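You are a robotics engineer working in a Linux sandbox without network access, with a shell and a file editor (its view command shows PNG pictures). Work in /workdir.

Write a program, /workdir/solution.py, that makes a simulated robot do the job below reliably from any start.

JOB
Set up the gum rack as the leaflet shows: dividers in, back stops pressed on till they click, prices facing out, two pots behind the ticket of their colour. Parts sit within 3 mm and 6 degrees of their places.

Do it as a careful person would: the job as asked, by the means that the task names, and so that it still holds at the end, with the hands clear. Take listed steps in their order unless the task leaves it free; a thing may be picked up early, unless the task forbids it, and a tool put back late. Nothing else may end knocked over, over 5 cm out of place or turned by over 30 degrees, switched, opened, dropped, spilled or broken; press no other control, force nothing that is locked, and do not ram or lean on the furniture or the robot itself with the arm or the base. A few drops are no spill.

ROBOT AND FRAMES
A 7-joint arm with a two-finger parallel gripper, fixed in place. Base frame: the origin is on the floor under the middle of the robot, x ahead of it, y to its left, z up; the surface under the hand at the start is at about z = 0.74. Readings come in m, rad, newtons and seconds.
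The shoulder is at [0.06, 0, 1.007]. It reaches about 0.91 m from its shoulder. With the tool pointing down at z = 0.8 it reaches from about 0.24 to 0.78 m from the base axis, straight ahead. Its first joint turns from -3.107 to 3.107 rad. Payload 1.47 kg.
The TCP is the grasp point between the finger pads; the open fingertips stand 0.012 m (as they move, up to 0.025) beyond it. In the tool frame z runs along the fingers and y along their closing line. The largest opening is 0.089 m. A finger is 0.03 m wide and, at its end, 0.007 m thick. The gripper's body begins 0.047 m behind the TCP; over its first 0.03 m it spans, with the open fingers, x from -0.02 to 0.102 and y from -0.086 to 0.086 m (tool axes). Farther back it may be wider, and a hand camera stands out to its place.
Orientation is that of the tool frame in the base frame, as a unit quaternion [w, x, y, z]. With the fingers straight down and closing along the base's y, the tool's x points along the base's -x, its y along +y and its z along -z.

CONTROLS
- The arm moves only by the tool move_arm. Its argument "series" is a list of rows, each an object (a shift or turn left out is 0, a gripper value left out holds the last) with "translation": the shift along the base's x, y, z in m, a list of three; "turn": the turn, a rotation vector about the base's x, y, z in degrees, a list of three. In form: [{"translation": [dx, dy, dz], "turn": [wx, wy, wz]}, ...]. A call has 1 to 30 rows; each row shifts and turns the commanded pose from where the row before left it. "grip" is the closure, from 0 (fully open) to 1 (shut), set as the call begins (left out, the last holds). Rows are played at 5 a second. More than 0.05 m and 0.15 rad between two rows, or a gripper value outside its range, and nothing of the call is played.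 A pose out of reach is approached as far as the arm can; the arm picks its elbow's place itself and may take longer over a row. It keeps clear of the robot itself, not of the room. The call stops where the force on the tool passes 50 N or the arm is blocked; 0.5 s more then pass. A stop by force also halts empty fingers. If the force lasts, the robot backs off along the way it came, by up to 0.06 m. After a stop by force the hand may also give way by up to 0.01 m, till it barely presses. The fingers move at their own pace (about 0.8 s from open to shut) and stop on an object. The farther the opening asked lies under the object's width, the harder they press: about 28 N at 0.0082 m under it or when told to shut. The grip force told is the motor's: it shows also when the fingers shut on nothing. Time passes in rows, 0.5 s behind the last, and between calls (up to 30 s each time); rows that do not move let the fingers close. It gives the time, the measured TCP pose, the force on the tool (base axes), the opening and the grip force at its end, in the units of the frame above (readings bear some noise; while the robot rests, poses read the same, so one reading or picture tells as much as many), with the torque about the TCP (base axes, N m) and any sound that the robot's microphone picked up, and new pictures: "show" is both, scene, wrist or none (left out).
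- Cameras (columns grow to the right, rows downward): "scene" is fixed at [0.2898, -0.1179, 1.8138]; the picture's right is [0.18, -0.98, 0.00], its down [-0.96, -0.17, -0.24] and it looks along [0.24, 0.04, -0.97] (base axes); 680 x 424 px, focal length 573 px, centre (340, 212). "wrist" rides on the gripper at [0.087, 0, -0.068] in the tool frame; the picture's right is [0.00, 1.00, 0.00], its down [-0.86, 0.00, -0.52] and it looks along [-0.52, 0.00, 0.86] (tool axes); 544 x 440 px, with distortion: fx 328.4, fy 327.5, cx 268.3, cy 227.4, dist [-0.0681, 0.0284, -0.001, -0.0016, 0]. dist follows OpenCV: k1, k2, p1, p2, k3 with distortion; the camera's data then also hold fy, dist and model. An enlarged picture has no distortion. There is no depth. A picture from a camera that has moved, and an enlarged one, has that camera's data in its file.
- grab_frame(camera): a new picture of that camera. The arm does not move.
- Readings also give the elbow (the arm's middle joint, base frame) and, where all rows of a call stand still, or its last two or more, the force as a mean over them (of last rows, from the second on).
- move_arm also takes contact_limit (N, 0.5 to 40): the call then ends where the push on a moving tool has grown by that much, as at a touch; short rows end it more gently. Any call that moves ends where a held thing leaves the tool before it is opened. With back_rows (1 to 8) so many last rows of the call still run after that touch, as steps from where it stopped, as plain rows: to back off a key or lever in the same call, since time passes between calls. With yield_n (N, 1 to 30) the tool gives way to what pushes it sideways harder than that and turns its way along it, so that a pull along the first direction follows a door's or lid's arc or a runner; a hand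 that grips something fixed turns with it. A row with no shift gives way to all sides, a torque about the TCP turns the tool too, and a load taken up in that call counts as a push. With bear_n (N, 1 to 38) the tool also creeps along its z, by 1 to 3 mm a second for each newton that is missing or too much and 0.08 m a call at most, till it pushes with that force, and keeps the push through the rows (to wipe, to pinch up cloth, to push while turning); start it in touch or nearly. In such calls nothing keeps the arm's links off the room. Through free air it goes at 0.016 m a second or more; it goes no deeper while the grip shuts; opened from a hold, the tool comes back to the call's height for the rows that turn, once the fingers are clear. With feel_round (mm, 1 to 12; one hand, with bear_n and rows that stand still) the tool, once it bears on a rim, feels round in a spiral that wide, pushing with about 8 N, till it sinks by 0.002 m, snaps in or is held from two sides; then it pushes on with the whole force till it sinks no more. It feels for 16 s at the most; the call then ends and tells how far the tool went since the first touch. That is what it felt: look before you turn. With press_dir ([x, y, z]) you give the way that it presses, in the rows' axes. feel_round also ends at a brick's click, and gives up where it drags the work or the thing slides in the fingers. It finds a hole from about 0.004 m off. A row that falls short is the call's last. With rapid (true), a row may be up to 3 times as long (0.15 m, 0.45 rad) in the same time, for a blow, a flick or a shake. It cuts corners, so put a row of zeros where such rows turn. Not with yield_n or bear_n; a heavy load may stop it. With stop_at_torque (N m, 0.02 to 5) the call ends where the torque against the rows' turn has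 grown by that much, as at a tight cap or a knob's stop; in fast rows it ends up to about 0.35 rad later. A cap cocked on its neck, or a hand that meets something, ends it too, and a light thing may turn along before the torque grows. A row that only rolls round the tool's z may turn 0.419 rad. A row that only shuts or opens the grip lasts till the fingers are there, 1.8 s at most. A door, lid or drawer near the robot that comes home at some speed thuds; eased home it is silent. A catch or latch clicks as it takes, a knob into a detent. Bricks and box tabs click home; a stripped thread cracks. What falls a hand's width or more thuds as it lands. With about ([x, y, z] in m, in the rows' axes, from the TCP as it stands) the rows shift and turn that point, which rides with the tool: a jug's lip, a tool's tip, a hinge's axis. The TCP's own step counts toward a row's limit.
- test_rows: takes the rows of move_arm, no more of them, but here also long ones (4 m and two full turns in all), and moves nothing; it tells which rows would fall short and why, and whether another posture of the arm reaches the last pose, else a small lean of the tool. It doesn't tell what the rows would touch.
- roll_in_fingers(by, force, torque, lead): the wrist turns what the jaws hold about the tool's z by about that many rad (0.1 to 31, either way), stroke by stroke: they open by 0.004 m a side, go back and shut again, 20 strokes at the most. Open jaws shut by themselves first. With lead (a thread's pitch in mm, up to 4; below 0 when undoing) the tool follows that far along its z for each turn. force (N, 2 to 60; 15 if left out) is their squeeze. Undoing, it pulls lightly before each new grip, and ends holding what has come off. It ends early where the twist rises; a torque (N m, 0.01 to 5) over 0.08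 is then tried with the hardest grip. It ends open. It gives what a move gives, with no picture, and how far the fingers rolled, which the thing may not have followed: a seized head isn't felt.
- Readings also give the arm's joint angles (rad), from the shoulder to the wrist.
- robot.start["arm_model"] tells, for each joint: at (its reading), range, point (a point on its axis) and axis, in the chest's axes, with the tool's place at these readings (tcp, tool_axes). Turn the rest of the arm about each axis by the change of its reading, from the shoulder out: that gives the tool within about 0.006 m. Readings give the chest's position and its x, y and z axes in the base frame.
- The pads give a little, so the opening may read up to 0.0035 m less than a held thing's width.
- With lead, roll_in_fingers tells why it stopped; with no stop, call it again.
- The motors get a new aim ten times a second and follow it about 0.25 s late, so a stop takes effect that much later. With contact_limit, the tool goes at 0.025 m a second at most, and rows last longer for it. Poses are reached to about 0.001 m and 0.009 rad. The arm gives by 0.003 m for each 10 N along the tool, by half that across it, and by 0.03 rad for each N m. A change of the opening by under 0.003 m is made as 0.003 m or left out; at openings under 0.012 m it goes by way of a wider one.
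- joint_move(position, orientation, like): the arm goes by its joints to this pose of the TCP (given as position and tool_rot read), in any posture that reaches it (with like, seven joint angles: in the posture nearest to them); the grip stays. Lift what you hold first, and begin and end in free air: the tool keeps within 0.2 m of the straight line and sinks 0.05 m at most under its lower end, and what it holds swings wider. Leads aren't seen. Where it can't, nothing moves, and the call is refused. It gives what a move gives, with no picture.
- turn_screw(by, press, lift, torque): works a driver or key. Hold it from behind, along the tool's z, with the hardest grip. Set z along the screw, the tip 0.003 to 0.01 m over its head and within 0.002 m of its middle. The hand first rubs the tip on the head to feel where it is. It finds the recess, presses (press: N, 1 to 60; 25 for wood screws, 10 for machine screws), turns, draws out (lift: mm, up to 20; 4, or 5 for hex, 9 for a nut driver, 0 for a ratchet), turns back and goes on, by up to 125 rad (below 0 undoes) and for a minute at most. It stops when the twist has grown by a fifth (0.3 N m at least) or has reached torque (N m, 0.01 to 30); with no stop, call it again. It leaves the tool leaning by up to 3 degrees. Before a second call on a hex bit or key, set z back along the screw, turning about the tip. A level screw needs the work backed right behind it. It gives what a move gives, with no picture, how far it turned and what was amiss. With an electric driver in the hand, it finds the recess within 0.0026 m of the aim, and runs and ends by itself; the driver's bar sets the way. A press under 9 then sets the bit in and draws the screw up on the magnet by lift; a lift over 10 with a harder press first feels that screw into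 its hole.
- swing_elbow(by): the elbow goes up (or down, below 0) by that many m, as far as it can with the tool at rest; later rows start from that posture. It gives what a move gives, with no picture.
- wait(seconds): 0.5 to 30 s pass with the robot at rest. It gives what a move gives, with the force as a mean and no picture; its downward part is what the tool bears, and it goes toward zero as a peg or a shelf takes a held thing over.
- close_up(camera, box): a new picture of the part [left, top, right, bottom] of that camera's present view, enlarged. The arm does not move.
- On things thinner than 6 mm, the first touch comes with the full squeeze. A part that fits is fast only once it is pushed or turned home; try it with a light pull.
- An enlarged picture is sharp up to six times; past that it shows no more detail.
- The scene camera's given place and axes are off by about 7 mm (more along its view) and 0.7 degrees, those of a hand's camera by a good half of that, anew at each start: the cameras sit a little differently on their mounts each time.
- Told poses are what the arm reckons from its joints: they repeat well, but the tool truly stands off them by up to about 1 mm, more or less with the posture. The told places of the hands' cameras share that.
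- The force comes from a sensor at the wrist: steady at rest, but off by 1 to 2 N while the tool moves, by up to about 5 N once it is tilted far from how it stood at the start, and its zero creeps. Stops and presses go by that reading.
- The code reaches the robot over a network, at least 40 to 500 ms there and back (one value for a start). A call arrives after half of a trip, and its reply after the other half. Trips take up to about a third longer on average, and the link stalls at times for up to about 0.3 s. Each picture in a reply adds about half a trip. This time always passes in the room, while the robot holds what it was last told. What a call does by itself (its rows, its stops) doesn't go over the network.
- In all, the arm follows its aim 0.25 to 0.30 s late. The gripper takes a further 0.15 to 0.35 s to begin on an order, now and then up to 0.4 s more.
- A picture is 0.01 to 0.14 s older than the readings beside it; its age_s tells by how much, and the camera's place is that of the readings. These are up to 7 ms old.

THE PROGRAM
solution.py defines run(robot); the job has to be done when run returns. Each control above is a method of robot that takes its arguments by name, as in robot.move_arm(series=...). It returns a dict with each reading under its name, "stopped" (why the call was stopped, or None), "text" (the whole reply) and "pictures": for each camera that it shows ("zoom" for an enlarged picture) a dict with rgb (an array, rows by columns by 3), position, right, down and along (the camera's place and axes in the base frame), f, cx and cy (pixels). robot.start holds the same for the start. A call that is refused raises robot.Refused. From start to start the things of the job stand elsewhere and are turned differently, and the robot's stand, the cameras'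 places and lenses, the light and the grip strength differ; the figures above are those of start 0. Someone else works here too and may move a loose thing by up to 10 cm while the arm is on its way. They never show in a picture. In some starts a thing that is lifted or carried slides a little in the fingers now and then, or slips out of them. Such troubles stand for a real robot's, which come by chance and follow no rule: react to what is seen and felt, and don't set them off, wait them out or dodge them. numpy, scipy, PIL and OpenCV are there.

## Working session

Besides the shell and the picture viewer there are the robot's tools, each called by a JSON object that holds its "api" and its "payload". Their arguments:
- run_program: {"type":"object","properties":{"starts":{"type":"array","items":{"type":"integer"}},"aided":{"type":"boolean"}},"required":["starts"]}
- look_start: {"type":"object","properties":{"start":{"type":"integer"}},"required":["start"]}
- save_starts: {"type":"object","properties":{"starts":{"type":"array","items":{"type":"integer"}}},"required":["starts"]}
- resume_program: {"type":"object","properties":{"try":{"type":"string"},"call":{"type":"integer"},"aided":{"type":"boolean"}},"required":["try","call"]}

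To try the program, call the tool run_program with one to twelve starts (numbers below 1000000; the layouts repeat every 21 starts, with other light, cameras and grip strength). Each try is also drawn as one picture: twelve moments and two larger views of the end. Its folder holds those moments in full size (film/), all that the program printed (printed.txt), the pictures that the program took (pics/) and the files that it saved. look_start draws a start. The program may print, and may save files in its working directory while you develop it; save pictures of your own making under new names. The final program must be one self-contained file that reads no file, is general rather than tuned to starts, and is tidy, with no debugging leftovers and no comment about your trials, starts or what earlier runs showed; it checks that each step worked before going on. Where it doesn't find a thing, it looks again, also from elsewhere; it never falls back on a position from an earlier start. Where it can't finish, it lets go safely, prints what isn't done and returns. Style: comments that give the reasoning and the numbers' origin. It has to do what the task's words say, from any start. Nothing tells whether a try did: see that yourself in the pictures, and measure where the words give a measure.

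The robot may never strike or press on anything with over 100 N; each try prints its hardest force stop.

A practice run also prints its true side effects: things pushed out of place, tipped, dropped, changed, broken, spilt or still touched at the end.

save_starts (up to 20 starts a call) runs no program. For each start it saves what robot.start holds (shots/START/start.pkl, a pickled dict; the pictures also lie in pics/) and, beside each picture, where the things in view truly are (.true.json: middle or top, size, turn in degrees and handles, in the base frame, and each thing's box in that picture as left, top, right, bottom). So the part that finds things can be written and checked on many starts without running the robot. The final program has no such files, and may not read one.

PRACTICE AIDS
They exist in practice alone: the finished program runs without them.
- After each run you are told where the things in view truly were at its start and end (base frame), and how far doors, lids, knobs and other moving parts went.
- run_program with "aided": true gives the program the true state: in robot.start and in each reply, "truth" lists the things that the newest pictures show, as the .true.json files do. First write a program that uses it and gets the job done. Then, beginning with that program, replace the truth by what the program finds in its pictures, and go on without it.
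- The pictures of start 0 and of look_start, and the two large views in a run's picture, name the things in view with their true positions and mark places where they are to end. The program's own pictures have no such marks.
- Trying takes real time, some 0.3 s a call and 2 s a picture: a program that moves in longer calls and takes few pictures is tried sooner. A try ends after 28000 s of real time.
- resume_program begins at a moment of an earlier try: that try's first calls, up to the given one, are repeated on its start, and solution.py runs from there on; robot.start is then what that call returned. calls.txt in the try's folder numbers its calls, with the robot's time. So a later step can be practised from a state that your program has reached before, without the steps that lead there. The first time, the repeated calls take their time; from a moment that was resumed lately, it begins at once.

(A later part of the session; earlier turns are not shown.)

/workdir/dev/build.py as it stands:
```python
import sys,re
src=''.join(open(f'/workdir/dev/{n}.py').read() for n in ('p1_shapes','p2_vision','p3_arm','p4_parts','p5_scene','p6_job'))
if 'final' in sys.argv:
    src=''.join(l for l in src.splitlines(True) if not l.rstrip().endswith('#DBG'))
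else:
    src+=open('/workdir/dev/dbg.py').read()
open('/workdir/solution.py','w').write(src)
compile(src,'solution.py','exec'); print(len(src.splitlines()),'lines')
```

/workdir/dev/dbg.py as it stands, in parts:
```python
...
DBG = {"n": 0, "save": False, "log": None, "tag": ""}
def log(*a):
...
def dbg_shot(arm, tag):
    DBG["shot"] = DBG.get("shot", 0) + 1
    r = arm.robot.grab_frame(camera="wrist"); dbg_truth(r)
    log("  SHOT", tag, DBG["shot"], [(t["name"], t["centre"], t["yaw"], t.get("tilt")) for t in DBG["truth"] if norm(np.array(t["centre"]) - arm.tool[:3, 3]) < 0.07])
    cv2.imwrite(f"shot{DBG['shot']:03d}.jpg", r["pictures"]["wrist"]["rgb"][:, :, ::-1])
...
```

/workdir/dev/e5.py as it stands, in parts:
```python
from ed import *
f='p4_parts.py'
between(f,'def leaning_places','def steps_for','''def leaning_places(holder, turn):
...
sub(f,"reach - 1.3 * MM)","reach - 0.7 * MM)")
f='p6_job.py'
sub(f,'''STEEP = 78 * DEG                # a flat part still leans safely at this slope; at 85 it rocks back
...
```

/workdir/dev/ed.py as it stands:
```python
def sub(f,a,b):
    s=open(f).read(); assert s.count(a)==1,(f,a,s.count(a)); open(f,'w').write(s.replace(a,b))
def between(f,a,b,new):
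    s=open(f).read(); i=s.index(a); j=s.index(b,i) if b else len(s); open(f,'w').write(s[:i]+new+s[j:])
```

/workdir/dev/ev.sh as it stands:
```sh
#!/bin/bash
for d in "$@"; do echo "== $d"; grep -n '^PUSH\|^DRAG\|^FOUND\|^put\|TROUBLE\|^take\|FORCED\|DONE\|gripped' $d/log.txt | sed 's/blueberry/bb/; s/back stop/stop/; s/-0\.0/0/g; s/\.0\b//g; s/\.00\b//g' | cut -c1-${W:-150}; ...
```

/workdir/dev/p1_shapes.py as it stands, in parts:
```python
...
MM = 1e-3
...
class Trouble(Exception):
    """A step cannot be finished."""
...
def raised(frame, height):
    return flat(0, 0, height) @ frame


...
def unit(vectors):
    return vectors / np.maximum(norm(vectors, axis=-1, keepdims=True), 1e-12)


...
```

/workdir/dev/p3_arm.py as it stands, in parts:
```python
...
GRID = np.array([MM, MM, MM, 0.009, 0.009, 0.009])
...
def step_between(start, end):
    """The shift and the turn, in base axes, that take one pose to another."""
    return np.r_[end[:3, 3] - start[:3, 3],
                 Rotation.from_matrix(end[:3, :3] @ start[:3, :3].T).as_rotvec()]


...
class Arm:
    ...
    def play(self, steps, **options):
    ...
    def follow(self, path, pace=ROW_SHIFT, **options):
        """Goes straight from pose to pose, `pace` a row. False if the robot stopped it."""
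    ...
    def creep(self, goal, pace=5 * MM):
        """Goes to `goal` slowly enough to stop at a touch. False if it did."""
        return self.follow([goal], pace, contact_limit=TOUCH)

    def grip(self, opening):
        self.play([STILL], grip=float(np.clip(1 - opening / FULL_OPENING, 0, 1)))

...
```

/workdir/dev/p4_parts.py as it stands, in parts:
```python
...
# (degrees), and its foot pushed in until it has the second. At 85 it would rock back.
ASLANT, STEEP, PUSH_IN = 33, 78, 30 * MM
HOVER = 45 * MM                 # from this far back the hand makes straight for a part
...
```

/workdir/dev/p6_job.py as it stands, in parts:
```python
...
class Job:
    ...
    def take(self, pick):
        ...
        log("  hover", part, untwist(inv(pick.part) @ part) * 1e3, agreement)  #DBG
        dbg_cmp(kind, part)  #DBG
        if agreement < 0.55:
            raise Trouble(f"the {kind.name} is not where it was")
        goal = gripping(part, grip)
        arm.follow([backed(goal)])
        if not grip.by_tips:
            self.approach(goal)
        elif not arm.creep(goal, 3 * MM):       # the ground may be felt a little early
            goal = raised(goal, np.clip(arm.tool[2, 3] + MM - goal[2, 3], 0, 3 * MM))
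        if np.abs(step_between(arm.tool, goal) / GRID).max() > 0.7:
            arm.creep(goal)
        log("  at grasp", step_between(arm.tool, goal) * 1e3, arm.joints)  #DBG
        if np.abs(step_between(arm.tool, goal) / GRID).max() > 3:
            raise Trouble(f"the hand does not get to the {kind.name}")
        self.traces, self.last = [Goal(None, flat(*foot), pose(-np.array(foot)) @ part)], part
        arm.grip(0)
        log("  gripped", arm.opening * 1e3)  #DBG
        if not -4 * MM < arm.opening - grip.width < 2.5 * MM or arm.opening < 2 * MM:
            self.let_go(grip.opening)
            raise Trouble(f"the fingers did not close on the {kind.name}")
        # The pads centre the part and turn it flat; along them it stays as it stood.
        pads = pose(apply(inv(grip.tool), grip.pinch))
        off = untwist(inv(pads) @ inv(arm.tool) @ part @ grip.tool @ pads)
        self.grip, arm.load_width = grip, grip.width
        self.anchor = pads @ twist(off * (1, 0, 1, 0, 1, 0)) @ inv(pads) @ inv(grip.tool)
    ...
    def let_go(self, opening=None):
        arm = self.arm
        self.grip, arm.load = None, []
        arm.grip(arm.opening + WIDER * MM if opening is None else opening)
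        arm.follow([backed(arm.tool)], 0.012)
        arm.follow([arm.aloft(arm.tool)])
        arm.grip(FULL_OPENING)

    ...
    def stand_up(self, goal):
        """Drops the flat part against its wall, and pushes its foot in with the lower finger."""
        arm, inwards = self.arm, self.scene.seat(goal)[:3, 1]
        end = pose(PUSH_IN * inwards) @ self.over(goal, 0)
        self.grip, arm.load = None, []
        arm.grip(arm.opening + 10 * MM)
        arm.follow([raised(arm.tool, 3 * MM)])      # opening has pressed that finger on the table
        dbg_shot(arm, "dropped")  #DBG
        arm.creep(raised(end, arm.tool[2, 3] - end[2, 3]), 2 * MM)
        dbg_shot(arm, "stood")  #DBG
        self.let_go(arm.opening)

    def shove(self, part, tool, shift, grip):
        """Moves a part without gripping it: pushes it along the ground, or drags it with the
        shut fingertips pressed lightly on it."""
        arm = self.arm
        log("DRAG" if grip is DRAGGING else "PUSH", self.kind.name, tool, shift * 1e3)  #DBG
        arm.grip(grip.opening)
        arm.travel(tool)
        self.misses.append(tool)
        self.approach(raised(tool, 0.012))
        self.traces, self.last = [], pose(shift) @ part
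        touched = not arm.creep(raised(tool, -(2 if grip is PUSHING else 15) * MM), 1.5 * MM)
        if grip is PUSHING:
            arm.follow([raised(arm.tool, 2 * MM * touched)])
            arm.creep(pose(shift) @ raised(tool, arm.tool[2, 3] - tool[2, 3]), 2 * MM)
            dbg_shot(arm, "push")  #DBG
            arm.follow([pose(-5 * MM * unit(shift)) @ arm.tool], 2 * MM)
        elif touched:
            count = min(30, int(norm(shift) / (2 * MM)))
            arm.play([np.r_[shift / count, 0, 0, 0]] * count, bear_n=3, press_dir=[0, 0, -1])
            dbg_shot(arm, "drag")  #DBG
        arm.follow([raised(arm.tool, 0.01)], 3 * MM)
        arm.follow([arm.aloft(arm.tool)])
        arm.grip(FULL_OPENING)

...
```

```bash
cd /workdir/dev && python3 - <<'EOF'
from ed import *
sub('p3_arm.py','''    def grip(self, opening):
''','''    def rub(self, shift, force, pace=2 * MM):
        """Slides the tool along the level part of `shift` while it bears down with this force."""
        count = int(norm(shift[:2]) / pace) + 1
        steps = [np.r_[shift[:2] / count, 0, 0, 0, 0]] * count
        for first in range(0, count, 30):
            self.play(steps[first:first + 30], bear_n=force, press_dir=[0, 0, -1])

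    def grip(self, opening):
''')
between('p6_job.py','        arm.follow([raised(arm.tool, 3 * MM)])      # opening','        dbg_shot(arm, "stood")','''        dbg_shot(arm, "dropped")  #DBG
        arm.rub(step_between(arm.tool, end), 3)     # off the table it would ride over the foot
''')
between('p6_job.py','            count = min(30, int(norm(shift) / (2 * MM)))','            dbg_shot(arm, "drag")','''            # A part that leans sinks as it slides off its prop, so the start is slow.
            first = unit(shift) * 20 * MM
            arm.rub(first, 5, 0.7 * MM)
            arm.rub(shift - first, 4)
''')
sub('p6_job.py','''        arm.grip(0)
        log("  gripped"''','''        # The tips move outwards as they close, so near the ground they close no more than needed.
        arm.grip(grip.width - 10 * MM if grip.by_tips else 0)
        log("  gripped"''')
sub('p6_job.py','''        elif not arm.creep(goal, 3 * MM):       # the ground may be felt a little early
            goal = raised(goal, np.clip(arm.tool[2, 3] + MM - goal[2, 3], 0, 3 * MM))
''','''        elif not arm.creep(goal, 3 * MM):       # the ground may be felt a little early
            early = arm.tool[2, 3] - goal[2, 3]
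            log("  early", early * 1e3, arm.force)  #DBG
            if early > 2 * MM:
                self.let_go(arm.opening)
                raise Trouble(f"a finger has come down on the {kind.name}")
            goal = raised(goal, max(0.0, early + MM))
''')
sub('p4_parts.py','ASLANT, STEEP, PUSH_IN = 33, 78, 30 * MM','ASLANT, STEEP, PUSH_IN = 33, 78, 30.5 * MM')
EOF
grep -n "at grasp" -B3 ../runs/020_start89/log.txt ../runs/020_start88/log.txt ../runs/020_start90/log.txt | cut -c1-170 | grep -v fit | head -70
```

```text
../runs/020_start89/log.txt-313-      t 62.50 [504.00 282.30 844.60] w 17.70 F [-0.40 0.20 0.20] j [0.53 0.33 0.04 1.98 -0.02 0.82 2.13]  
../runs/020_start89/log.txt-314-      t 65.20 [504.20 282.30 800.20] w 17.70 F [-0.20 0.00 0.00] j [0.53 0.41 0.04 2.01 -0.02 0.72 2.13]  
../runs/020_start89/log.txt-315-      t 66.20 [503.50 281.20 799.30] w 17.70 F [-0.10 -0.20 -0.10] j [0.53 0.41 0.04 2.01 -0.02 0.71 2.12]  
../runs/020_start89/log.txt:316:  at grasp [0.28 0.69 0.18 0.13 1.44 -3.49] [0.53 0.41 0.04 2.01 -0.02 0.71 2.12]
--
../runs/020_start89/log.txt-382-      t 117.80 [479.30 -150.50 823.60] w 17.70 F [-0.30 -0.20 0.20] j [1.88 -0.53 -2.47 2.02 0.39 1.12 -2.31]  
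../runs/020_start89/log.txt-383-      t 120.40 [481.70 -118.20 791.60] w 17.70 F [0.00 -0.20 0.10] j [1.92 -0.57 -2.46 2.09 0.40 1.00 -2.31]  
../runs/020_start89/log.txt-384-      t 121.40 [482.20 -120.00 792.40] w 17.70 F [0.10 -0.10 0.10] j [1.91 -0.58 -2.45 2.09 0.41 1.00 -2.31]  
../runs/020_start89/log.txt:385:  at grasp [-0.02 1.03 -0.54 -2.33 1.44 2.02] [1.91 -0.58 -2.45 2.09 0.41 1.00 -2.31]
--
../runs/020_start89/log.txt-426-      t 175.20 [381.70 -138.60 833.20] w 17.70 F [0.00 -0.20 0.10] j [-0.55 -0.16 0.14 2.65 0.02 0.66 -1.46]  
../runs/020_start89/log.txt-427-      t 177.80 [383.40 -138.30 789.30] w 17.70 F [-0.20 -0.10 0.20] j [-0.55 -0.02 0.14 2.67 0.01 0.49 -1.45]  
../runs/020_start89/log.txt-428-      t 178.80 [382.80 -139.10 789.10] w 17.70 F [0.00 0.00 0.10] j [-0.55 -0.02 0.14 2.67 0.01 0.49 -1.45]  
../runs/020_start89/log.txt:429:  at grasp [-0.45 0.35 -0.20 -2.08 1.23 0.93] [-0.55 -0.02 0.14 2.67 0.01 0.49 -1.45]
--
../runs/020_start89/log.txt-532-      t 242.50 [551.00 284.20 843.40] w 17.70 F [-0.10 0.30 0.10] j [0.85 0.49 -0.37 1.79 0.22 0.90 1.91]  
../runs/020_start89/log.txt-533-      t 245.10 [551.00 285.90 799.40] w 17.70 F [-0.10 0.00 0.00] j [0.83 0.57 -0.35 1.80 0.25 0.82 1.89]  
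../runs/020_start89/log.txt-534-      t 246.10 [551.30 284.20 799.40] w 17.70 F [0.00 0.20 -0.20] j [0.83 0.56 -0.34 1.81 0.25 0.81 1.88]  
../runs/020_start89/log.txt:535:  at grasp [-0.12 0.45 -0.42 -0.82 -0.04 -6.23] [0.83 0.56 -0.34 1.81 0.25 0.81 1.88]
--
../runs/020_start89/log.txt-614-      t 305.70 [573.60 220.60 808.00] w 58.00 F [0.00 0.50 -0.10] j [0.70 0.52 -0.33 1.85 0.23 0.81 1.79]  
../runs/020_start89/log.txt-615-      t 309.70 [574.20 220.30 765.30] w 58.00 F [-0.20 -0.60 3.60] j [0.69 0.60 -0.31 1.87 0.26 0.71 1.77]  
../runs/020_start89/log.txt-616-      t 310.70 [575.00 220.20 765.00] w 58.30 F [0.40 -0.20 5.60] j [0.68 0.60 -0.30 1.86 0.26 0.71 1.76]  
../runs/020_start89/log.txt:617:  at grasp [-1.84 0.19 -2.03 0.07 5.66 1.25] [0.68 0.60 -0.30 1.86 0.26 0.71 1.76]
--
../runs/020_start89/log.txt-704-      t 368.60 [631.70 215.60 807.80] w 57.60 F [-0.20 0.50 0.00] j [0.60 0.68 -0.30 1.59 0.23 0.92 1.75]  {'stops so far': '1, the hardes
../runs/020_start89/log.txt-705-      t 372.40 [631.80 215.20 763.40] w 57.60 F [0.00 0.30 0.00] j [0.61 0.75 -0.30 1.61 0.28 0.82 1.71]  {'stops so far': '1, the hardest
../runs/020_start89/log.txt-706-      t 373.40 [631.70 215.00 762.30] w 57.60 F [-0.10 0.30 0.00] j [0.61 0.76 -0.30 1.60 0.28 0.83 1.72]  {'stops so far': '1, the hardes
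../runs/020_start89/log.txt:707:  at grasp [-0.03 0.54 0.53 4.24 -1.33 3.52] [0.61 0.76 -0.30 1.60 0.28 0.83 1.72]
--
../runs/020_start89/log.txt-841-    truth-est [-0.65 0.42 0.97] 2.00 2.40 10
../runs/020_start89/log.txt-842-      t 473.90 [514.80 260.00 838.50] w 17.70 F [-0.20 0.60 0.10] j [0.44 0.40 0.15 1.89 -0.25 0.97 0.68]  {'stops so far': '1, the hardes
../runs/020_start89/log.txt-843-      t 476.50 [514.30 251.60 794.30] w 17.70 F [-0.10 0.60 -0.10] j [0.44 0.47 0.13 1.93 -0.28 0.86 0.71]  {'stops so far': '1, the harde
../runs/020_start89/log.txt:844:  at grasp [0.26 0.45 0.00 -1.63 -1.47 0.85] [0.44 0.47 0.13 1.93 -0.28 0.86 0.71]
--
../runs/020_start89/log.txt-938-    truth-est [-0.18 -0.32 0.75] -88.00 -88.40 0
../runs/020_start89/log.txt-939-      t 532.50 [454.60 280.80 844.10] w 18.10 F [0.00 0.50 -0.10] j [0.43 0.22 0.19 2.15 -0.07 0.78 2.21]  {'stops so far': '1, the hardes
../runs/020_start89/log.txt-940-      t 535.30 [454.90 280.60 798.60] w 18.10 F [-0.20 0.80 -0.20] j [0.44 0.31 0.18 2.18 -0.09 0.65 2.22]  {'stops so far': '1, the harde
../runs/020_start89/log.txt:941:  at grasp [0.15 0.20 0.35 -2.00 -0.02 -0.39] [0.44 0.31 0.18 2.18 -0.09 0.65 2.22]
--
../runs/020_start89/log.txt-1019-    truth-est [0.23 0.64 -0.04] 1.00 0.60 90
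../runs/020_start89/log.txt-1020-      t 588.60 [530.40 -95.90 818.50] w 58.00 F [-0.20 0.50 -0.20] j [-0.16 0.25 -0.04 2.20 0.01 0.69 -0.22]  {'stops so far': '1, the ha
../runs/020_start89/log.txt-1021-      t 592.40 [530.20 -96.10 774.00] w 58.00 F [-0.10 0.60 0.10] j [-0.17 0.35 -0.04 2.20 0.02 0.58 -0.23]  {'stops so far': '1, the har
../runs/020_start89/log.txt:1022:  at grasp [-0.42 0.06 -0.48 -2.00 0.22 0.58] [-0.17 0.35 -0.04 2.20 0.02 0.58 -0.23]
--
../runs/020_start89/log.txt-1118-    truth-est [0.42 0.12 0.59] -1.00 179.60 90
../runs/020_start89/log.txt-1119-      t 655.20 [515.70 17.90 808.30] w 56.00 F [-0.10 0.80 -0.20] j [-0.01 0.21 0.05 2.29 -0.02 0.65 1.63]  {'stops so far': '1, the hard
../runs/020_start89/log.txt-1120-      t 659.00 [515.30 18.90 763.30] w 56.00 F [-0.10 0.80 -0.20] j [0.00 0.32 0.04 2.30 -0.03 0.52 1.64]  {'stops so far': '1, the harde
../runs/020_start89/log.txt:1121:  at grasp [0.12 -0.50 0.04 1.38 1.41 -0.86] [0.00 0.32 0.04 2.30 -0.03 0.52 1.64]
--
../runs/020_start89/log.txt-1195-      t 724.80 [453.20 43.70 807.70] w 58.00 F [0.20 0.70 -0.30] j [0.14 0.04 -0.02 2.51 -0.01 0.58 -1.44]  {'stops so far': '1, the hard
../runs/020_start89/log.txt-1196-      t 728.60 [451.40 43.70 762.30] w 58.00 F [0.00 0.80 -0.10] j [0.13 0.17 -0.02 2.53 0.01 0.43 -1.46]  {'stops so far': '1, the harde
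../runs/020_start89/log.txt-1197-      t 729.60 [452.50 42.80 763.30] w 58.00 F [0.10 0.90 -0.40] j [0.13 0.18 -0.02 2.52 0.01 0.45 -1.46]  {'stops so far': '1, the harde
../runs/020_start89/log.txt:1198:  at grasp [-0.13 0.81 -0.55 0.34 -5.66 1.23] [0.13 0.18 -0.02 2.52 0.01 0.45 -1.46]
--
../runs/020_start89/log.txt-1275-    truth-est [0.21 0.44 -0.40] -1.00 -0.50 90
../runs/020_start89/log.txt-1276-      t 795.30 [458.50 18.90 807.80] w 56.00 F [0.00 0.80 -0.20] j [0.56 0.06 -0.51 2.50 0.06 0.59 -1.56]  {'stops so far': '1, the harde
../runs/020_start89/log.txt-1277-      t 799.10 [458.80 19.40 763.00] w 56.00 F [-0.20 0.70 -0.20] j [0.60 0.21 -0.52 2.51 0.24 0.45 -1.69]  {'stops so far': '1, the hard
../runs/020_start89/log.txt:1278:  at grasp [-0.02 0.19 0.02 3.35 2.81 1.99] [0.60 0.21 -0.52 2.51 0.24 0.45 -1.69]
--
../runs/020_start89/log.txt-1368-      t 868.40 [455.90 92.60 807.40] w 58.00 F [0.00 0.40 0.00] j [0.04 0.08 0.19 2.48 -0.02 0.59 -1.32]  {'stops so far': '1, the hardes
../runs/020_start89/log.txt-1369-      t 872.20 [456.60 92.80 762.70] w 58.00 F [-0.10 0.80 0.00] j [0.05 0.21 0.17 2.48 -0.09 0.46 -1.27]  {'stops so far': '1, the harde
../runs/020_start89/log.txt-1370-      t 873.20 [455.90 93.20 762.80] w 58.00 F [-0.10 0.80 0.00] j [0.05 0.21 0.17 2.48 -0.09 0.46 -1.27]  {'stops so far': '1, the harde
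../runs/020_start89/log.txt:1371:  at grasp [-0.07 -0.21 0.02 4.51 -4.25 -1.67] [0.05 0.21 0.17 2.48 -0.09 0.46 -1.27]
--
../runs/020_start89/log.txt-1450-      t 939.60 [455.60 18.80 807.70] w 56.00 F [-0.30 0.50 0.00] j [0.61 0.05 -0.56 2.52 0.04 0.58 -1.54]  {'stops so far': '1, the harde
../runs/020_start89/log.txt-1451-      t 943.30 [455.20 18.60 763.50] w 56.00 F [-0.30 0.50 -0.10] j [0.56 0.20 -0.49 2.52 0.22 0.46 -1.68]  {'stops so far': '1, the hard
../runs/020_start89/log.txt-1452-      t 944.30 [456.50 19.20 762.10] w 56.00 F [-0.20 0.50 -0.10] j [0.56 0.21 -0.48 2.51 0.23 0.45 -1.69]  {'stops so far': '1, the hard
../runs/020_start89/log.txt:1453:  at grasp [-0.26 -0.31 1.00 -2.46 0.01 -0.99] [0.56 0.21 -0.48 2.51 0.23 0.45 -1.69]
--
```

```bash
cd /workdir/dev && python3 - <<'EOF'
from ed import *
between('p6_job.py','            early = arm.tool[2, 3] - goal[2, 3]','        if np.abs(step_between(arm.tool, goal) / GRID).max() > 0.7:','''            goal = raised(goal, np.clip(arm.tool[2, 3] + MM - goal[2, 3], 0, 3 * MM))
''')
EOF
sed -n 360,384p ../runs/020_start89/log.txt | cut -c1-200; grep -n "met something" -B8 ../runs/020_start91/log.txt | cut -c1-210 | head -40
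```

```text
   fit 154 [-1.13 -0.10 0.31 22.68 52.34 -65.38] agree 0.85 [124, 124, 124]
   fit 155 [-0.01 -0.08 -0.01 4.66 -0.18 0.08] agree 0.85 [124, 124, 124]
  attitude <484.7 -100.1 796.6|119.3 -134.1 -0.0> 0.84 0.85 748.44
   fit 156 [-1.08 -2.89 1.81 219.52 3.63 -68.63] agree 0.79 [94, 91, 94]
   fit 157 [-0.35 -0.09 0.28 21.35 12.04 -3.65] agree 0.85 [124, 124, 124]
  attitude <484.7 -100.1 796.6|119.2 -134.1 0.1> 0.79 0.85 748.42
   fit 158 [0.02 -0.01 0.02 -0.00 0.00 -0.17] agree 0.98 [124, 124, 124]
  settled <487.3 -76.1 773.1|74.0 66.1 -74.0> 0.98 0.98 750.14
  ways [1.01 0.59 0.74 0.71 0.51 0.46 0.46 0.46]
FOUND mint ticket <487.3 -76.1 773.1|74.0 66.1 -74.0>
    truth-est [-0.86 -0.74 -0.84] 173.00 -173.70 90
  seated? 129.69 90.00
      t 104.80 [551.80 -87.30 1100.10] w 88.70 F [-0.10 0.10 -0.30] j [-0.01 -0.36 -0.15 2.25 -0.10 0.64 0.07]  
  by rest 3.32 3990 2
take mint ticket <487.3 -76.1 773.1|74.0 66.1 -74.0> grip <-18.7 -0.0 43.7|0.0 135.0 0.0> 4.00 0.00 lean 45.00
      t 109.10 [551.90 -87.30 1100.20] w 17.70 F [0.00 0.10 0.00] j [-0.01 -0.36 -0.14 2.25 -0.10 0.64 0.07]  
      t 112.70 [479.20 -150.70 873.40] w 17.70 F [0.00 -0.20 -0.10] j [1.52 -0.64 -2.05 2.01 0.17 1.17 -2.07]  
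      t 113.90 [479.10 -151.20 873.60] w 17.70 F [0.00 -0.20 0.20] j [1.82 -0.44 -2.41 2.00 0.42 1.24 -2.26]  {'out of reach, approached as far as the arm can': 'row 1'}
      t 116.70 [479.00 -151.50 823.50] w 17.70 F [0.00 -0.20 0.10] j [1.88 -0.54 -2.47 2.02 0.39 1.13 -2.30]  
   fit 159 [0.48 -0.56 -0.04 6.25 0.01 -7.07] agree 1.00 [124]
  hover <486.7 -75.5 773.2|73.6 66.6 -74.0> [-0.04 -0.66 -0.48 -7.07 0.01 -6.25] 1.00
    truth-est [-0.82 -0.25 -0.37] 173.00 173.60 90
      t 117.80 [479.30 -150.50 823.60] w 17.70 F [-0.30 -0.20 0.20] j [1.88 -0.53 -2.47 2.02 0.39 1.12 -2.31]  
      t 120.40 [481.70 -118.20 791.60] w 17.70 F [0.00 -0.20 0.10] j [1.92 -0.57 -2.46 2.09 0.40 1.00 -2.31]  
      t 121.40 [482.20 -120.00 792.40] w 17.70 F [0.10 -0.10 0.10] j [1.91 -0.58 -2.45 2.09 0.41 1.00 -2.31]  
2559-FOUND peach ticket <533.4 303.4 740.3|55.6 5.1 9.7>
2560-    truth-est [-0.23 -0.30 0.82] -169.00 10.50 121
2561-  seated? 521.10 55.78
2562-PUSH peach ticket <528.9 328.0 764.0|115.1 138.4 0.0> [6.67 -35.91 0.00]
2563-      t 1744.50 [536.60 267.60 934.50] w 25.20 F [0.00 -0.70 0.80] j [0.52 0.28 -0.01 1.78 0.01 1.08 2.06]  
2564-      t 1750.20 [529.00 327.30 869.40] w 25.20 F [0.10 -0.80 0.70] j [0.22 0.47 0.46 1.75 -0.25 0.97 -0.98]  
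2565-      t 1755.10 [529.80 328.00 780.00] w 25.20 F [-0.30 -0.50 0.90] j [0.25 0.62 0.40 1.80 -0.34 0.77 -0.93] stopped in row 20: the force on the tool changed by as much as was asked; the commanded pose now
2566-      t 1756.30 [530.10 327.60 800.40] w 25.20 F [-0.10 -0.60 0.70] j [0.24 0.58 0.42 1.80 -0.32 0.81 -0.94]  
2567:TROUBLE the hand met something on its way down
```

```bash
cd /workdir/dev && python3 build.py
```

```text
2339 lines
```

{"api": "run_program", "payload": {"starts": [88,89,91,92], "aided": true}}

```text
start 88: the program ran to its end; ended at 1673 s after 642 calls; force stops 0; side effects: none; picture: runs/021_start88/film.png
truly, at the start (base frame, m): lane deck middle [0.528, -0.065, 0.752], turned 98.0 degrees; lane divider middle [0.583, 0.202, 0.772], turned -86.0 degrees; lane divider middle [0.585, 0.169, 0.772], turned -86.0 degrees; lane divider middle [0.588, 0.135, 0.772], turned -86.0 degrees; lane divider middle [0.591, 0.101, 0.772], turned -86.0 degrees; mint price ticket middle [0.529, 0.291, 0.774], turned -101.0 degrees; mint gum pot middle [0.527, -0.533, 0.78], turned -81.0 degrees; mint gum pot middle [0.472, -0.242, 0.78], turned -2.0 degrees; peach price ticket middle [0.577, 0.281, 0.774], turned -101.0 degrees; peach gum pot middle [0.694, -0.234, 0.78], turned -4.0 degrees; peach gum pot middle [0.554, -0.457, 0.78], turned 5.0 degrees; blueberry price ticket middle [0.482, 0.3, 0.774], turned -101.0 degrees; blueberry gum pot middle [0.613, -0.38, 0.78], turned 75.0 degrees; blueberry gum pot middle [0.529, -0.348, 0.78], turned 20.0 degrees; back stop middle [0.388, 0.36, 0.771], turned -110.0 degrees; back stop middle [0.65, 0.406, 0.771], turned -76.0 degrees
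truly, at the end (base frame, m): lane deck middle [0.529, -0.065, 0.752], turned 98.0 degrees; lane divider middle [0.582, 0.201, 0.772], turned -85.0 degrees; lane divider middle [0.585, 0.167, 0.772], turned -85.0 degrees; lane divider middle [0.588, 0.133, 0.772], turned -85.0 degrees; lane divider middle [0.591, 0.101, 0.772], turned -85.0 degrees; mint price ticket middle [0.624, -0.115, 0.775], turned 98.0 degrees; mint gum pot middle [0.527, -0.533, 0.78], turned -81.0 degrees; mint gum pot middle [0.472, -0.242, 0.78], turned -2.0 degrees; peach price ticket middle [0.614, -0.054, 0.775], turned 98.0 degrees; peach gum pot middle [0.694, -0.234, 0.78], turned -4.0 degrees; peach gum pot middle [0.554, -0.457, 0.78], turned 5.0 degrees; blueberry price ticket middle [0.607, 0.009, 0.775], turned 98.0 degrees; blueberry gum pot middle [0.613, -0.38, 0.78], turned 75.0 degrees; blueberry gum pot middle [0.529, -0.348, 0.78], turned 20.0 degrees; back stop middle [0.65, 0.406, 0.771], turned -76.0 degrees; back stop middle [0.689, 0.331, 0.771], turned -117.0 degrees
slip mint ticket [0.543 0.229 0.844] thud
slip peach ticket [0.582 0.231 0.843] 
slip blueberry ticket [0.597 0.033 0.843] 
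The rack is set up.

start 89: the program ran to its end; ended at 1804 s after 842 calls; force stops 1, the hardest at 50 N; side effects: none; picture: runs/021_start89/film.png
truly, at the start (base frame, m): lane deck middle [0.532, -0.103, 0.752], turned -1.0 degrees; lane divider middle [0.641, 0.166, 0.772], turned -89.0 degrees; lane divider middle [0.641, 0.132, 0.772], turned -89.0 degrees; lane divider middle [0.642, 0.098, 0.772], turned -89.0 degrees; lane divider middle [0.642, 0.064, 0.772], turned -89.0 degrees; mint price ticket middle [0.503, 0.283, 0.774], turned -87.0 degrees; mint gum pot middle [0.665, -0.468, 0.78], turned -8.0 degrees; mint gum pot middle [0.45, -0.265, 0.78], turned -14.0 degrees; peach price ticket middle [0.551, 0.285, 0.774], turned -87.0 degrees; peach gum pot middle [0.699, -0.199, 0.78], turned 25.0 degrees; peach gum pot middle [0.408, -0.449, 0.78], turned -158.0 degrees; blueberry price ticket middle [0.455, 0.28, 0.774], turned -87.0 degrees; blueberry gum pot middle [0.615, -0.36, 0.78], turned 51.0 degrees; blueberry gum pot middle [0.558, -0.273, 0.78], turned -129.0 degrees; back stop middle [0.466, 0.389, 0.771], turned -63.0 degrees; back stop middle [0.744, 0.258, 0.771], turned -125.0 degrees
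truly, at the end (base frame, m): lane deck middle [0.533, -0.102, 0.752], turned -1.0 degrees; lane divider middle [0.641, 0.166, 0.772], turned -89.0 degrees; lane divider middle [0.642, 0.132, 0.772], turned -89.0 degrees; lane divider middle [0.642, 0.098, 0.772], turned -89.0 degrees; lane divider middle [0.642, 0.064, 0.772], turned -89.0 degrees; mint price ticket middle [0.469, -0.19, 0.775], turned -1.0 degrees; mint gum pot middle [0.665, -0.468, 0.78], turned -8.0 degrees; mint gum pot middle [0.45, -0.265, 0.78], turned -14.0 degrees; peach price ticket middle [0.531, -0.19, 0.775], turned -1.0 degrees; peach gum pot middle [0.699, -0.199, 0.78], turned 25.0 degrees; peach gum pot middle [0.408, -0.449, 0.78], turned -158.0 degrees; blueberry price ticket middle [0.593, -0.191, 0.775], turned -1.0 degrees; blueberry gum pot middle [0.615, -0.36, 0.78], turned 51.0 degrees; blueberry gum pot middle [0.558, -0.273, 0.78], turned -129.0 degrees; back stop middle [0.466, 0.389, 0.771], turned -63.0 degrees; back stop middle [0.744, 0.258, 0.771], turned -125.0 degrees
slip mint ticket [ 0.476 -0.094  0.845] thud
slip peach ticket [0.543 0.11  0.845] thud
slip blueberry ticket [0.473 0.218 0.844] thud
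The rack is set up.

start 91: the program ran to its end; ended at 1142 s after 542 calls; force stops 0; side effects: none; picture: runs/021_start91/film.png
truly, at the start (base frame, m): lane deck middle [0.499, -0.119, 0.752], turned -25.0 degrees; lane divider middle [0.609, 0.158, 0.772], turned -90.0 degrees; lane divider middle [0.61, 0.124, 0.772], turned -90.0 degrees; lane divider middle [0.61, 0.09, 0.772], turned -90.0 degrees; lane divider middle [0.61, 0.056, 0.772], turned -90.0 degrees; mint price ticket middle [0.561, 0.238, 0.774], turned -79.0 degrees; mint gum pot middle [0.634, -0.55, 0.78], turned 1.0 degrees; mint gum pot middle [0.519, -0.302, 0.78], turned -54.0 degrees; peach price ticket middle [0.608, 0.247, 0.774], turned -79.0 degrees; peach gum pot middle [0.611, -0.305, 0.78], turned 26.0 degrees; peach gum pot middle [0.392, -0.37, 0.78], turned -14.0 degrees; blueberry price ticket middle [0.514, 0.229, 0.774], turned -79.0 degrees; blueberry gum pot middle [0.622, -0.466, 0.78], turned 59.0 degrees; blueberry gum pot middle [0.49, -0.423, 0.78], turned 39.0 degrees; back stop middle [0.383, 0.295, 0.771], turned -82.0 degrees; back stop middle [0.722, 0.292, 0.771], turned -95.0 degrees
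truly, at the end (base frame, m): lane deck middle [0.5, -0.117, 0.752], turned -25.0 degrees; lane divider middle [0.609, 0.158, 0.772], turned -90.0 degrees; lane divider middle [0.61, 0.124, 0.772], turned -90.0 degrees; lane divider middle [0.61, 0.091, 0.772], turned -90.0 degrees; lane divider middle [0.61, 0.054, 0.772], turned -90.0 degrees; mint price ticket middle [0.407, -0.171, 0.775], turned -25.0 degrees; mint gum pot middle [0.634, -0.55, 0.78], turned 1.0 degrees; mint gum pot middle [0.519, -0.302, 0.78], turned -54.0 degrees; peach price ticket middle [0.464, -0.197, 0.775], turned -25.0 degrees; peach gum pot middle [0.611, -0.305, 0.78], turned 26.0 degrees; peach gum pot middle [0.392, -0.37, 0.78], turned -14.0 degrees; blueberry price ticket middle [0.519, -0.223, 0.775], turned -25.0 degrees; blueberry gum pot middle [0.622, -0.466, 0.78], turned 59.0 degrees; blueberry gum pot middle [0.49, -0.423, 0.78], turned 39.0 degrees; back stop middle [0.383, 0.295, 0.771], turned -82.0 degrees; back stop middle [0.722, 0.292, 0.771], turned -95.0 degrees
slip mint ticket [ 0.47  -0.003  0.844] thud
slip peach ticket [0.538 0.034 0.844] 
slip blueberry ticket [ 0.519 -0.061  0.844] 
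The rack is set up.

start 92: the program ran to its end; ended at 1861 s after 785 calls; force stops 0; side effects: none; picture: runs/021_start92/film.png
truly, at the start (base frame, m): lane deck middle [0.432, -0.054, 0.752], turned -168.0 degrees; lane divider middle [0.52, 0.21, 0.772], turned -84.0 degrees; lane divider middle [0.523, 0.176, 0.772], turned -84.0 degrees; lane divider middle [0.527, 0.142, 0.772], turned -84.0 degrees; lane divider middle [0.53, 0.109, 0.772], turned -84.0 degrees; mint price ticket middle [0.634, 0.303, 0.774], turned -89.0 degrees; mint gum pot middle [0.696, -0.416, 0.78], turned 14.0 degrees; mint gum pot middle [0.429, -0.247, 0.78], turned 95.0 degrees; peach price ticket middle [0.682, 0.304, 0.774], turned -89.0 degrees; peach gum pot middle [0.601, -0.295, 0.78], turned 13.0 degrees; peach gum pot middle [0.418, -0.365, 0.78], turned -82.0 degrees; blueberry price ticket middle [0.586, 0.302, 0.774], turned -89.0 degrees; blueberry gum pot middle [0.614, -0.401, 0.78], turned 33.0 degrees; blueberry gum pot middle [0.508, -0.365, 0.78], turned -156.0 degrees; back stop middle [0.489, 0.344, 0.771], turned -77.0 degrees; back stop middle [0.677, 0.398, 0.771], turned -68.0 degrees
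truly, at the end (base frame, m): lane deck middle [0.435, -0.06, 0.752], turned -167.0 degrees; lane divider middle [0.521, 0.207, 0.772], turned -84.0 degrees; lane divider middle [0.524, 0.174, 0.772], turned -84.0 degrees; lane divider middle [0.527, 0.142, 0.772], turned -84.0 degrees; lane divider middle [0.53, 0.109, 0.772], turned -84.0 degrees; mint price ticket middle [0.477, 0.037, 0.775], turned -167.0 degrees; mint gum pot middle [0.696, -0.416, 0.78], turned 14.0 degrees; peach price ticket middle [0.415, 0.025, 0.775], turned -167.0 degrees; peach gum pot middle [0.601, -0.295, 0.78], turned 13.0 degrees; blueberry price ticket middle [0.356, 0.01, 0.775], turned -167.0 degrees; blueberry gum pot middle [0.614, -0.401, 0.78], turned 33.0 degrees; blueberry gum pot middle [0.508, -0.365, 0.78], turned -156.0 degrees; back stop middle [0.489, 0.344, 0.771], turned -77.0 degrees; back stop middle [0.677, 0.398, 0.771], turned -68.0 degrees; back stop middle [0.589, 0.421, 0.771], turned -101.0 degrees; divider holder middle [0.525, 0.158, 0.751], turned -84.0 degrees
slip mint ticket [0.576 0.211 0.843] 
slip mint ticket [ 0.535 -0.068  0.847] thud
slip peach ticket [0.596 0.216 0.844] thud
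slip peach ticket [ 0.591 -0.197  0.882] thudthud
slip blueberry ticket [0.447 0.13  0.843] 
The rack is set up.
```

```bash
cd /workdir/dev; W=110 bash ev.sh ../runs/021_start89 | grep -v gripped | head -60; grep -n "50 N\|passed" ../runs/021_start89/log.txt | head -2 | cut -c1-260
```

```text
== ../runs/021_start89
306:take mint ticket <503.9 282.6 749|-0.1 0.1 -87.2> grip <0 0 49.7|180 0 0> 4 0 lean 0.10
321:FORCED DROP ticket 0.69 <479.9 -46 894.6|-128.8 125.6 0>
323:TROUBLE SLIP mint ticket <476.3 -93.7 844.5|0 -0.2 -88.5> thud
368:FOUND mint ticket <438.6 -137 752.7|64.9 75.7 75.7>
407:take mint ticket <438.6 -137 752.7|64.9 75.7 75.7> grip <0 21.2 24|0 -127.3 127.3> 48 0 lean 0
421:put deck <458.3 26.4 745.6|57 -0.4 -0.5> lean 33
484:FOUND mint ticket <458.3 -0.7 788|-1 -180 0>
490:take mint ticket <458.3 -0.7 788|-1 -180 0> grip <9 0 1.3|0 0 -180> 4 0 lean 0
500:TROUBLE the hand met something on its way down
554:FOUND mint ticket <458.4 -0.8 788|1.2 180 0>
560:take mint ticket <458.4 -0.8 788|1.2 180 0> grip <-9 0 1.3|0 0 -180> 4 0 lean 0
570:TROUBLE the hand met something on its way down
626:FOUND mint ticket <458.2 -0.7 788|-0.8 -180 0>
632:take mint ticket <458.2 -0.7 788|-0.8 -180 0> grip <9 0 1.3|0 0 -180> 4 0 lean 0
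642:TROUBLE the hand met something on its way down
689:FOUND mint ticket <458.4 -0.9 788|-0.8 -180 0>
695:DRAG mint ticket <450.6 28.7 793.7|115.2 -88.6 47.7> [37.08 114.13 0]
750:FOUND mint ticket <458.5 -0.9 788|0.8 180 0>
756:take mint ticket <458.5 -0.9 788|0.8 180 0> grip <-9 0 1.3|0 0 -180> 4 0 lean 0
766:TROUBLE the hand met something on its way down
813:FOUND mint ticket <458.2 -1.3 788|0.7 180 0>
819:take mint ticket <458.2 -1.3 788|0.7 180 0> grip <9 0 1.3|0 0 -180> 4 0 lean 0
829:TROUBLE the hand met something on its way down
870:FOUND mint ticket <458.6 -1.2 788|1.1 180 0>
876:take mint ticket <458.6 -1.2 788|1.1 180 0> grip <-9 0 1.3|0 0 -180> 4 0 lean 0
886:TROUBLE the hand met something on its way down
927:FOUND mint ticket <458.2 -1.3 788|0.5 180 0>
933:DRAG mint ticket <458.1 -23 801.6|-110.6 -110.2 -29.6> [37.08 114.13 0]
1021:FOUND mint ticket <481.6 124.9 742|-0.3 -127.1 127.1>
1034:take mint ticket <481.6 124.9 742|-0.3 -127.1 127.1> grip <0 -21.2 24|0 -127.3 -127.3> 48 0 lean 0
1048:put ticket stand <490 213.2 744.8|-57 -1.3 2.4> lean 32.98
1114:FOUND mint ticket <489.3 240.4 739.3|-12.4 -0.4 2.1>
1117:take mint ticket <489.3 240.4 739.3|-12.4 -0.4 2.1> grip <0 0 55.7|180 0 0> 4 0 lean 12.41
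1131:put deck <469.1 -190.7 750.9|0 -0.1 -0.6> lean 0.06
1167:DONE mint ticket [0.52 04 -0.65 60.82 3.18 -0.89]
1206:take peach ticket <551.6 284.5 749.5|0.1 -0.1 -87.4> grip <0 0 49.7|180 0 0> 4 0 lean 0.10
1221:FORCED DROP ticket 0.27 <545.7 156.8 894.3|130.1 -124.4 -0.2>
1223:TROUBLE SLIP peach ticket <543.4 109.6 844.5|-0.1 0.1 -87.4> thud
1269:FOUND peach ticket <544.8 136.4 739.8|-3.7 3.2 -87.5>
1274:DRAG peach ticket <516 136.2 773.5|-166.1 -1 -68.8> [-117.38 24.95 0]
1334:FOUND peach ticket <544.7 136.4 739.4|-4.5 4.3 -88.2>
1340:DRAG peach ticket <516.3 136.2 770.9|-166.1 -0.9 -68.8> [-117.38 24.95 0]
1394:FOUND peach ticket <549.1 136.1 788|125.5 129 0>
1400:DRAG peach ticket <522.4 151.2 793.7|151.6 -39.8 62.8> [-117.38 -24.95 0]
1486:FOUND peach ticket <507.8 136.5 739.8|-46.3 45.1 -81.3>
1492:DRAG peach ticket <507.2 141.9 771|169.3 -20.4 45.4> [-117.38 -24.95 0]
1573:FOUND peach ticket <506.7 136.1 740.6|-48.6 47.4 -80.2>
1579:take peach ticket <506.7 136.1 740.6|-48.6 47.4 -80.2> grip <0 -23.6 34.1|-61.9 61.9 73.7> 46 0 lean 38.2
1594:put None <475.1 155.9 742|-29 -110.8 110.8> lean 9.61
1651:FOUND peach ticket <474.3 156.8 742|-28.5 -111.2 111.2>
1663:take peach ticket <474.3 156.8 742|-28.5 -111.2 111.2> grip <0 -21.2 24|-90 0 0> 48 0 lean 0
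1670:TROUBLE the peach ticket is not where it was
1722:FOUND peach ticket <510.4 113.3 742|-28.9 -110.9 110.9>
1733:take peach ticket <510.4 113.3 742|-28.9 -110.9 110.9> grip <0 -21.2 24|-90 0 0> 48 0 lean 0
1747:put ticket stand <517.2 214.5 745|-57 -1.3 2.4> lean 32.98
1808:FOUND peach ticket <515.7 242.8 739.1|-9.2 -0.1 2.7>
1811:take peach ticket <515.7 242.8 739.1|-9.2 -0.1 2.7> grip <0 0 49.7|180 0 0> 4 0 lean 9.17
1826:put deck <530.8 -190.3 751.3|0 0 -1.1> lean 0.01
1863:DONE peach ticket [0.34 04 -0.23 11.73 -1.04 2.15]
764:      t 363.90 [466.50 -1.40 790.30] w 18.10 F [-0.70 0.20 1.20] j [0.02 0.12 -0.03 2.48 0.01 0.54 0.01] stopped in row 10: the force on the tool passed its limit at 50 N (the readings are from after the stop); the commanded pose is now the measured one {'
```

```bash
cd /workdir/dev && sed -n '421,436p;484,502p;756,766p' ../runs/021_start89/log.txt | grep -v "^   fit" | cut -c1-230; ls ../runs/021_start89/ | grep -v "^fit" | tr '\n' ' ' | cut -c1-600
```

```text
put deck <458.3 26.4 745.6|57.0 -0.4 -0.5> lean 33.00
      t 136.10 [459.70 -22.90 875.90] w 48.10 F [-0.20 -0.20 -0.20] j [0.06 0.20 -0.04 2.04 -0.13 1.31 -1.83]  
      t 138.90 [458.50 18.70 877.30] w 48.10 F [-0.10 -0.10 -0.10] j [0.20 0.04 0.12 2.32 -0.63 1.09 -2.42]  
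      t 142.90 [456.90 18.30 796.70] w 48.10 F [-0.20 -0.10 0.00] j [0.19 0.22 0.10 2.36 -0.75 0.92 -2.27]  
      t 145.10 [456.80 18.40 786.60] w 48.10 F [-0.40 -0.20 -0.30] j [0.19 0.24 0.10 2.35 -0.76 0.90 -2.24]  
      t 146.20 [457.00 18.50 781.40] w 48.10 F [-0.40 -0.10 0.00] j [0.19 0.26 0.10 2.35 -0.78 0.89 -2.23]  
      t 148.20 [457.20 19.20 776.10] w 48.10 F [-0.20 0.30 0.40] j [0.19 0.27 0.10 2.35 -0.78 0.88 -2.22] stopped in row 7: the force on the tool changed by as much as was asked; the commanded pose now lies on the row's line, as f
  down -1.25 stopped in row 7: the force on the tool changed by as much as was asked; the commanded pose now lies on the row's line, as far along as the tool got [0.34 -0.84 -1.25 -0.14 -0.79 0.05]
  SHOT rest 1 [('mint price ticket', [0.457, 0.008, 0.758], 179.0, 123)]
      t 149.50 [456.80 18.10 776.60] w 58.00 F [0.00 -0.60 1.50] j [0.19 0.27 0.10 2.35 -0.78 0.88 -2.22]  
  SHOT dropped 2 [('mint price ticket', [0.458, 0.011, 0.756], 179.0, 125)]
      t 153.30 [457.00 -11.10 777.00] w 58.30 F [-0.50 1.80 3.00] j [0.15 0.25 0.06 2.39 -0.82 0.83 -2.26]  
  SHOT stood 3 [('mint price ticket', [0.458, 0.001, 0.764], 179.0, 180)]
      t 154.20 [457.00 -11.20 777.00] w 58.30 F [-0.70 1.80 3.30] j [0.15 0.25 0.06 2.39 -0.82 0.83 -2.26]  
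      t 155.80 [456.90 12.50 813.80] w 58.00 F [0.00 -0.10 0.00] j [0.18 0.17 0.11 2.36 -0.73 0.94 -2.31]  
      t 157.00 [457.00 12.10 874.20] w 58.00 F [-0.10 -0.10 -0.10] j [0.18 0.03 0.12 2.34 -0.64 1.07 -2.43]  
FOUND mint ticket <458.3 -0.7 788.0|-1.0 -180.0 0.0>
    truth-est [0.29 0.74 0.04] 179.00 179.40 180
  seated? 202.20 180.00
      t 187.00 [560.40 -1.30 1100.30] w 88.70 F [-0.10 -0.20 -0.10] j [0.25 -0.36 -0.22 2.25 -0.14 0.65 0.10]  
      t 188.20 [560.80 -1.60 1100.20] w 88.70 F [0.20 0.10 -0.10] j [0.02 -0.34 -0.02 2.25 -0.01 0.64 0.01]  
  by rest 8.44 3192 5
take mint ticket <458.3 -0.7 788.0|-1.0 -180.0 0.0> grip <9.0 -0.0 1.3|0.0 -0.0 -180.0> 4.00 0.00 lean 0.00
      t 190.60 [560.70 -1.60 1100.50] w 17.70 F [-0.10 0.30 -0.20] j [0.02 -0.35 -0.02 2.25 -0.01 0.64 0.01]  
      t 192.90 [448.40 -0.50 869.30] w 17.70 F [0.10 0.00 0.00] j [0.02 -0.12 -0.02 2.48 -0.01 0.78 0.01]  
      t 195.20 [449.90 -0.80 831.60] w 17.70 F [0.00 -0.10 0.20] j [0.02 -0.03 -0.02 2.52 -0.00 0.66 0.02]  
  hover <458.5 -0.9 788.0|-2.1 -180.0 0.1> [-0.17 -0.12 0.08 0.73 0.04 12.54] 1.00
    truth-est [0.47 0.87 -0.05] 179.00 178.60 180
      t 196.40 [449.90 -0.80 831.80] w 17.70 F [0.00 0.00 0.20] j [0.02 -0.03 -0.02 2.52 -0.00 0.66 0.02]  
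      t 199.20 [450.00 -0.40 790.30] w 17.70 F [0.40 0.00 0.50] j [0.02 0.08 -0.02 2.54 0.01 0.52 0.01] stopped in row 11: the force on the tool changed by as much as was asked; the commanded pose now lies on the row's line, as fa
      t 200.20 [449.80 -0.60 810.10] w 17.70 F [0.10 0.20 -0.30] j [0.02 0.02 -0.02 2.53 0.01 0.58 0.01]  
TROUBLE the hand met something on its way down
      t 202.40 [500.40 -0.20 990.10] w 17.70 F [0.10 0.40 -0.10] j [0.02 -0.11 -0.02 2.09 0.00 1.16 0.00]  
HUNT mint ticket None [447.75 -0.54]
take mint ticket <458.5 -0.9 788.0|0.8 180.0 0.0> grip <-9.0 -0.0 1.3|0.0 -0.0 -180.0> 4.00 0.00 lean 0.00
      t 355.50 [559.60 -1.10 1099.90] w 18.10 F [-0.20 0.30 -0.20] j [0.02 -0.35 -0.02 2.25 -0.01 0.64 0.01]  
      t 357.80 [466.80 -1.00 868.50] w 18.10 F [-0.10 0.50 -0.20] j [0.03 -0.06 -0.03 2.42 -0.00 0.79 0.01]  
      t 360.20 [468.20 -1.20 832.40] w 18.10 F [0.00 0.30 -0.10] j [0.03 0.02 -0.03 2.45 0.00 0.67 0.00]  
  hover <458.6 -1.1 788.0|-1.0 -180.0 0.4> [-0.09 -0.24 0.08 4.12 -0.01 1.52] 1.00
    truth-est [0.63 0.21 -0.04] 179.00 179.40 179
      t 361.30 [467.70 -1.10 831.20] w 18.10 F [0.10 0.30 -0.10] j [0.03 0.02 -0.03 2.45 0.00 0.67 0.00]  
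      t 363.90 [466.50 -1.40 790.30] w 18.10 F [-0.70 0.20 1.20] j [0.02 0.12 -0.03 2.48 0.01 0.54 0.01] stopped in row 10: the force on the tool passed its limit at 50 N (the readings are from after the stop); the commanded pose 
      t 364.80 [466.50 -1.40 810.60] w 18.10 F [0.00 0.20 -0.10] j [0.02 0.07 -0.03 2.47 0.00 0.60 0.01]  
TROUBLE the hand met something on its way down
calls.txt film film.png held001.pkl held002.pkl held003.pkl held004.pkl held005.pkl held006.pkl held007.pkl held008.pkl log.txt pics printed.txt shot001.jpg shot002.jpg shot003.jpg shot004.jpg shot005.jpg shot006.jpg shot007.jpg shot008.jpg shot009.jpg shot010.jpg shot011.jpg shot012.jpg shot013.jpg shot014.jpg shot015.jpg shot016.jpg shot017.jpg shot018.jpg shot019.jpg shot020.jpg shot021.jpg shot022.jpg shot023.jpg shot024.jpg solution.py stray001.jpg stray001.pkl stray002.jpg stray002.pkl stray003.jpg stray003.pkl stray004.jpg stray004.pkl stray005.jpg stray005.pkl stray006.jpg stray006.pkl
```

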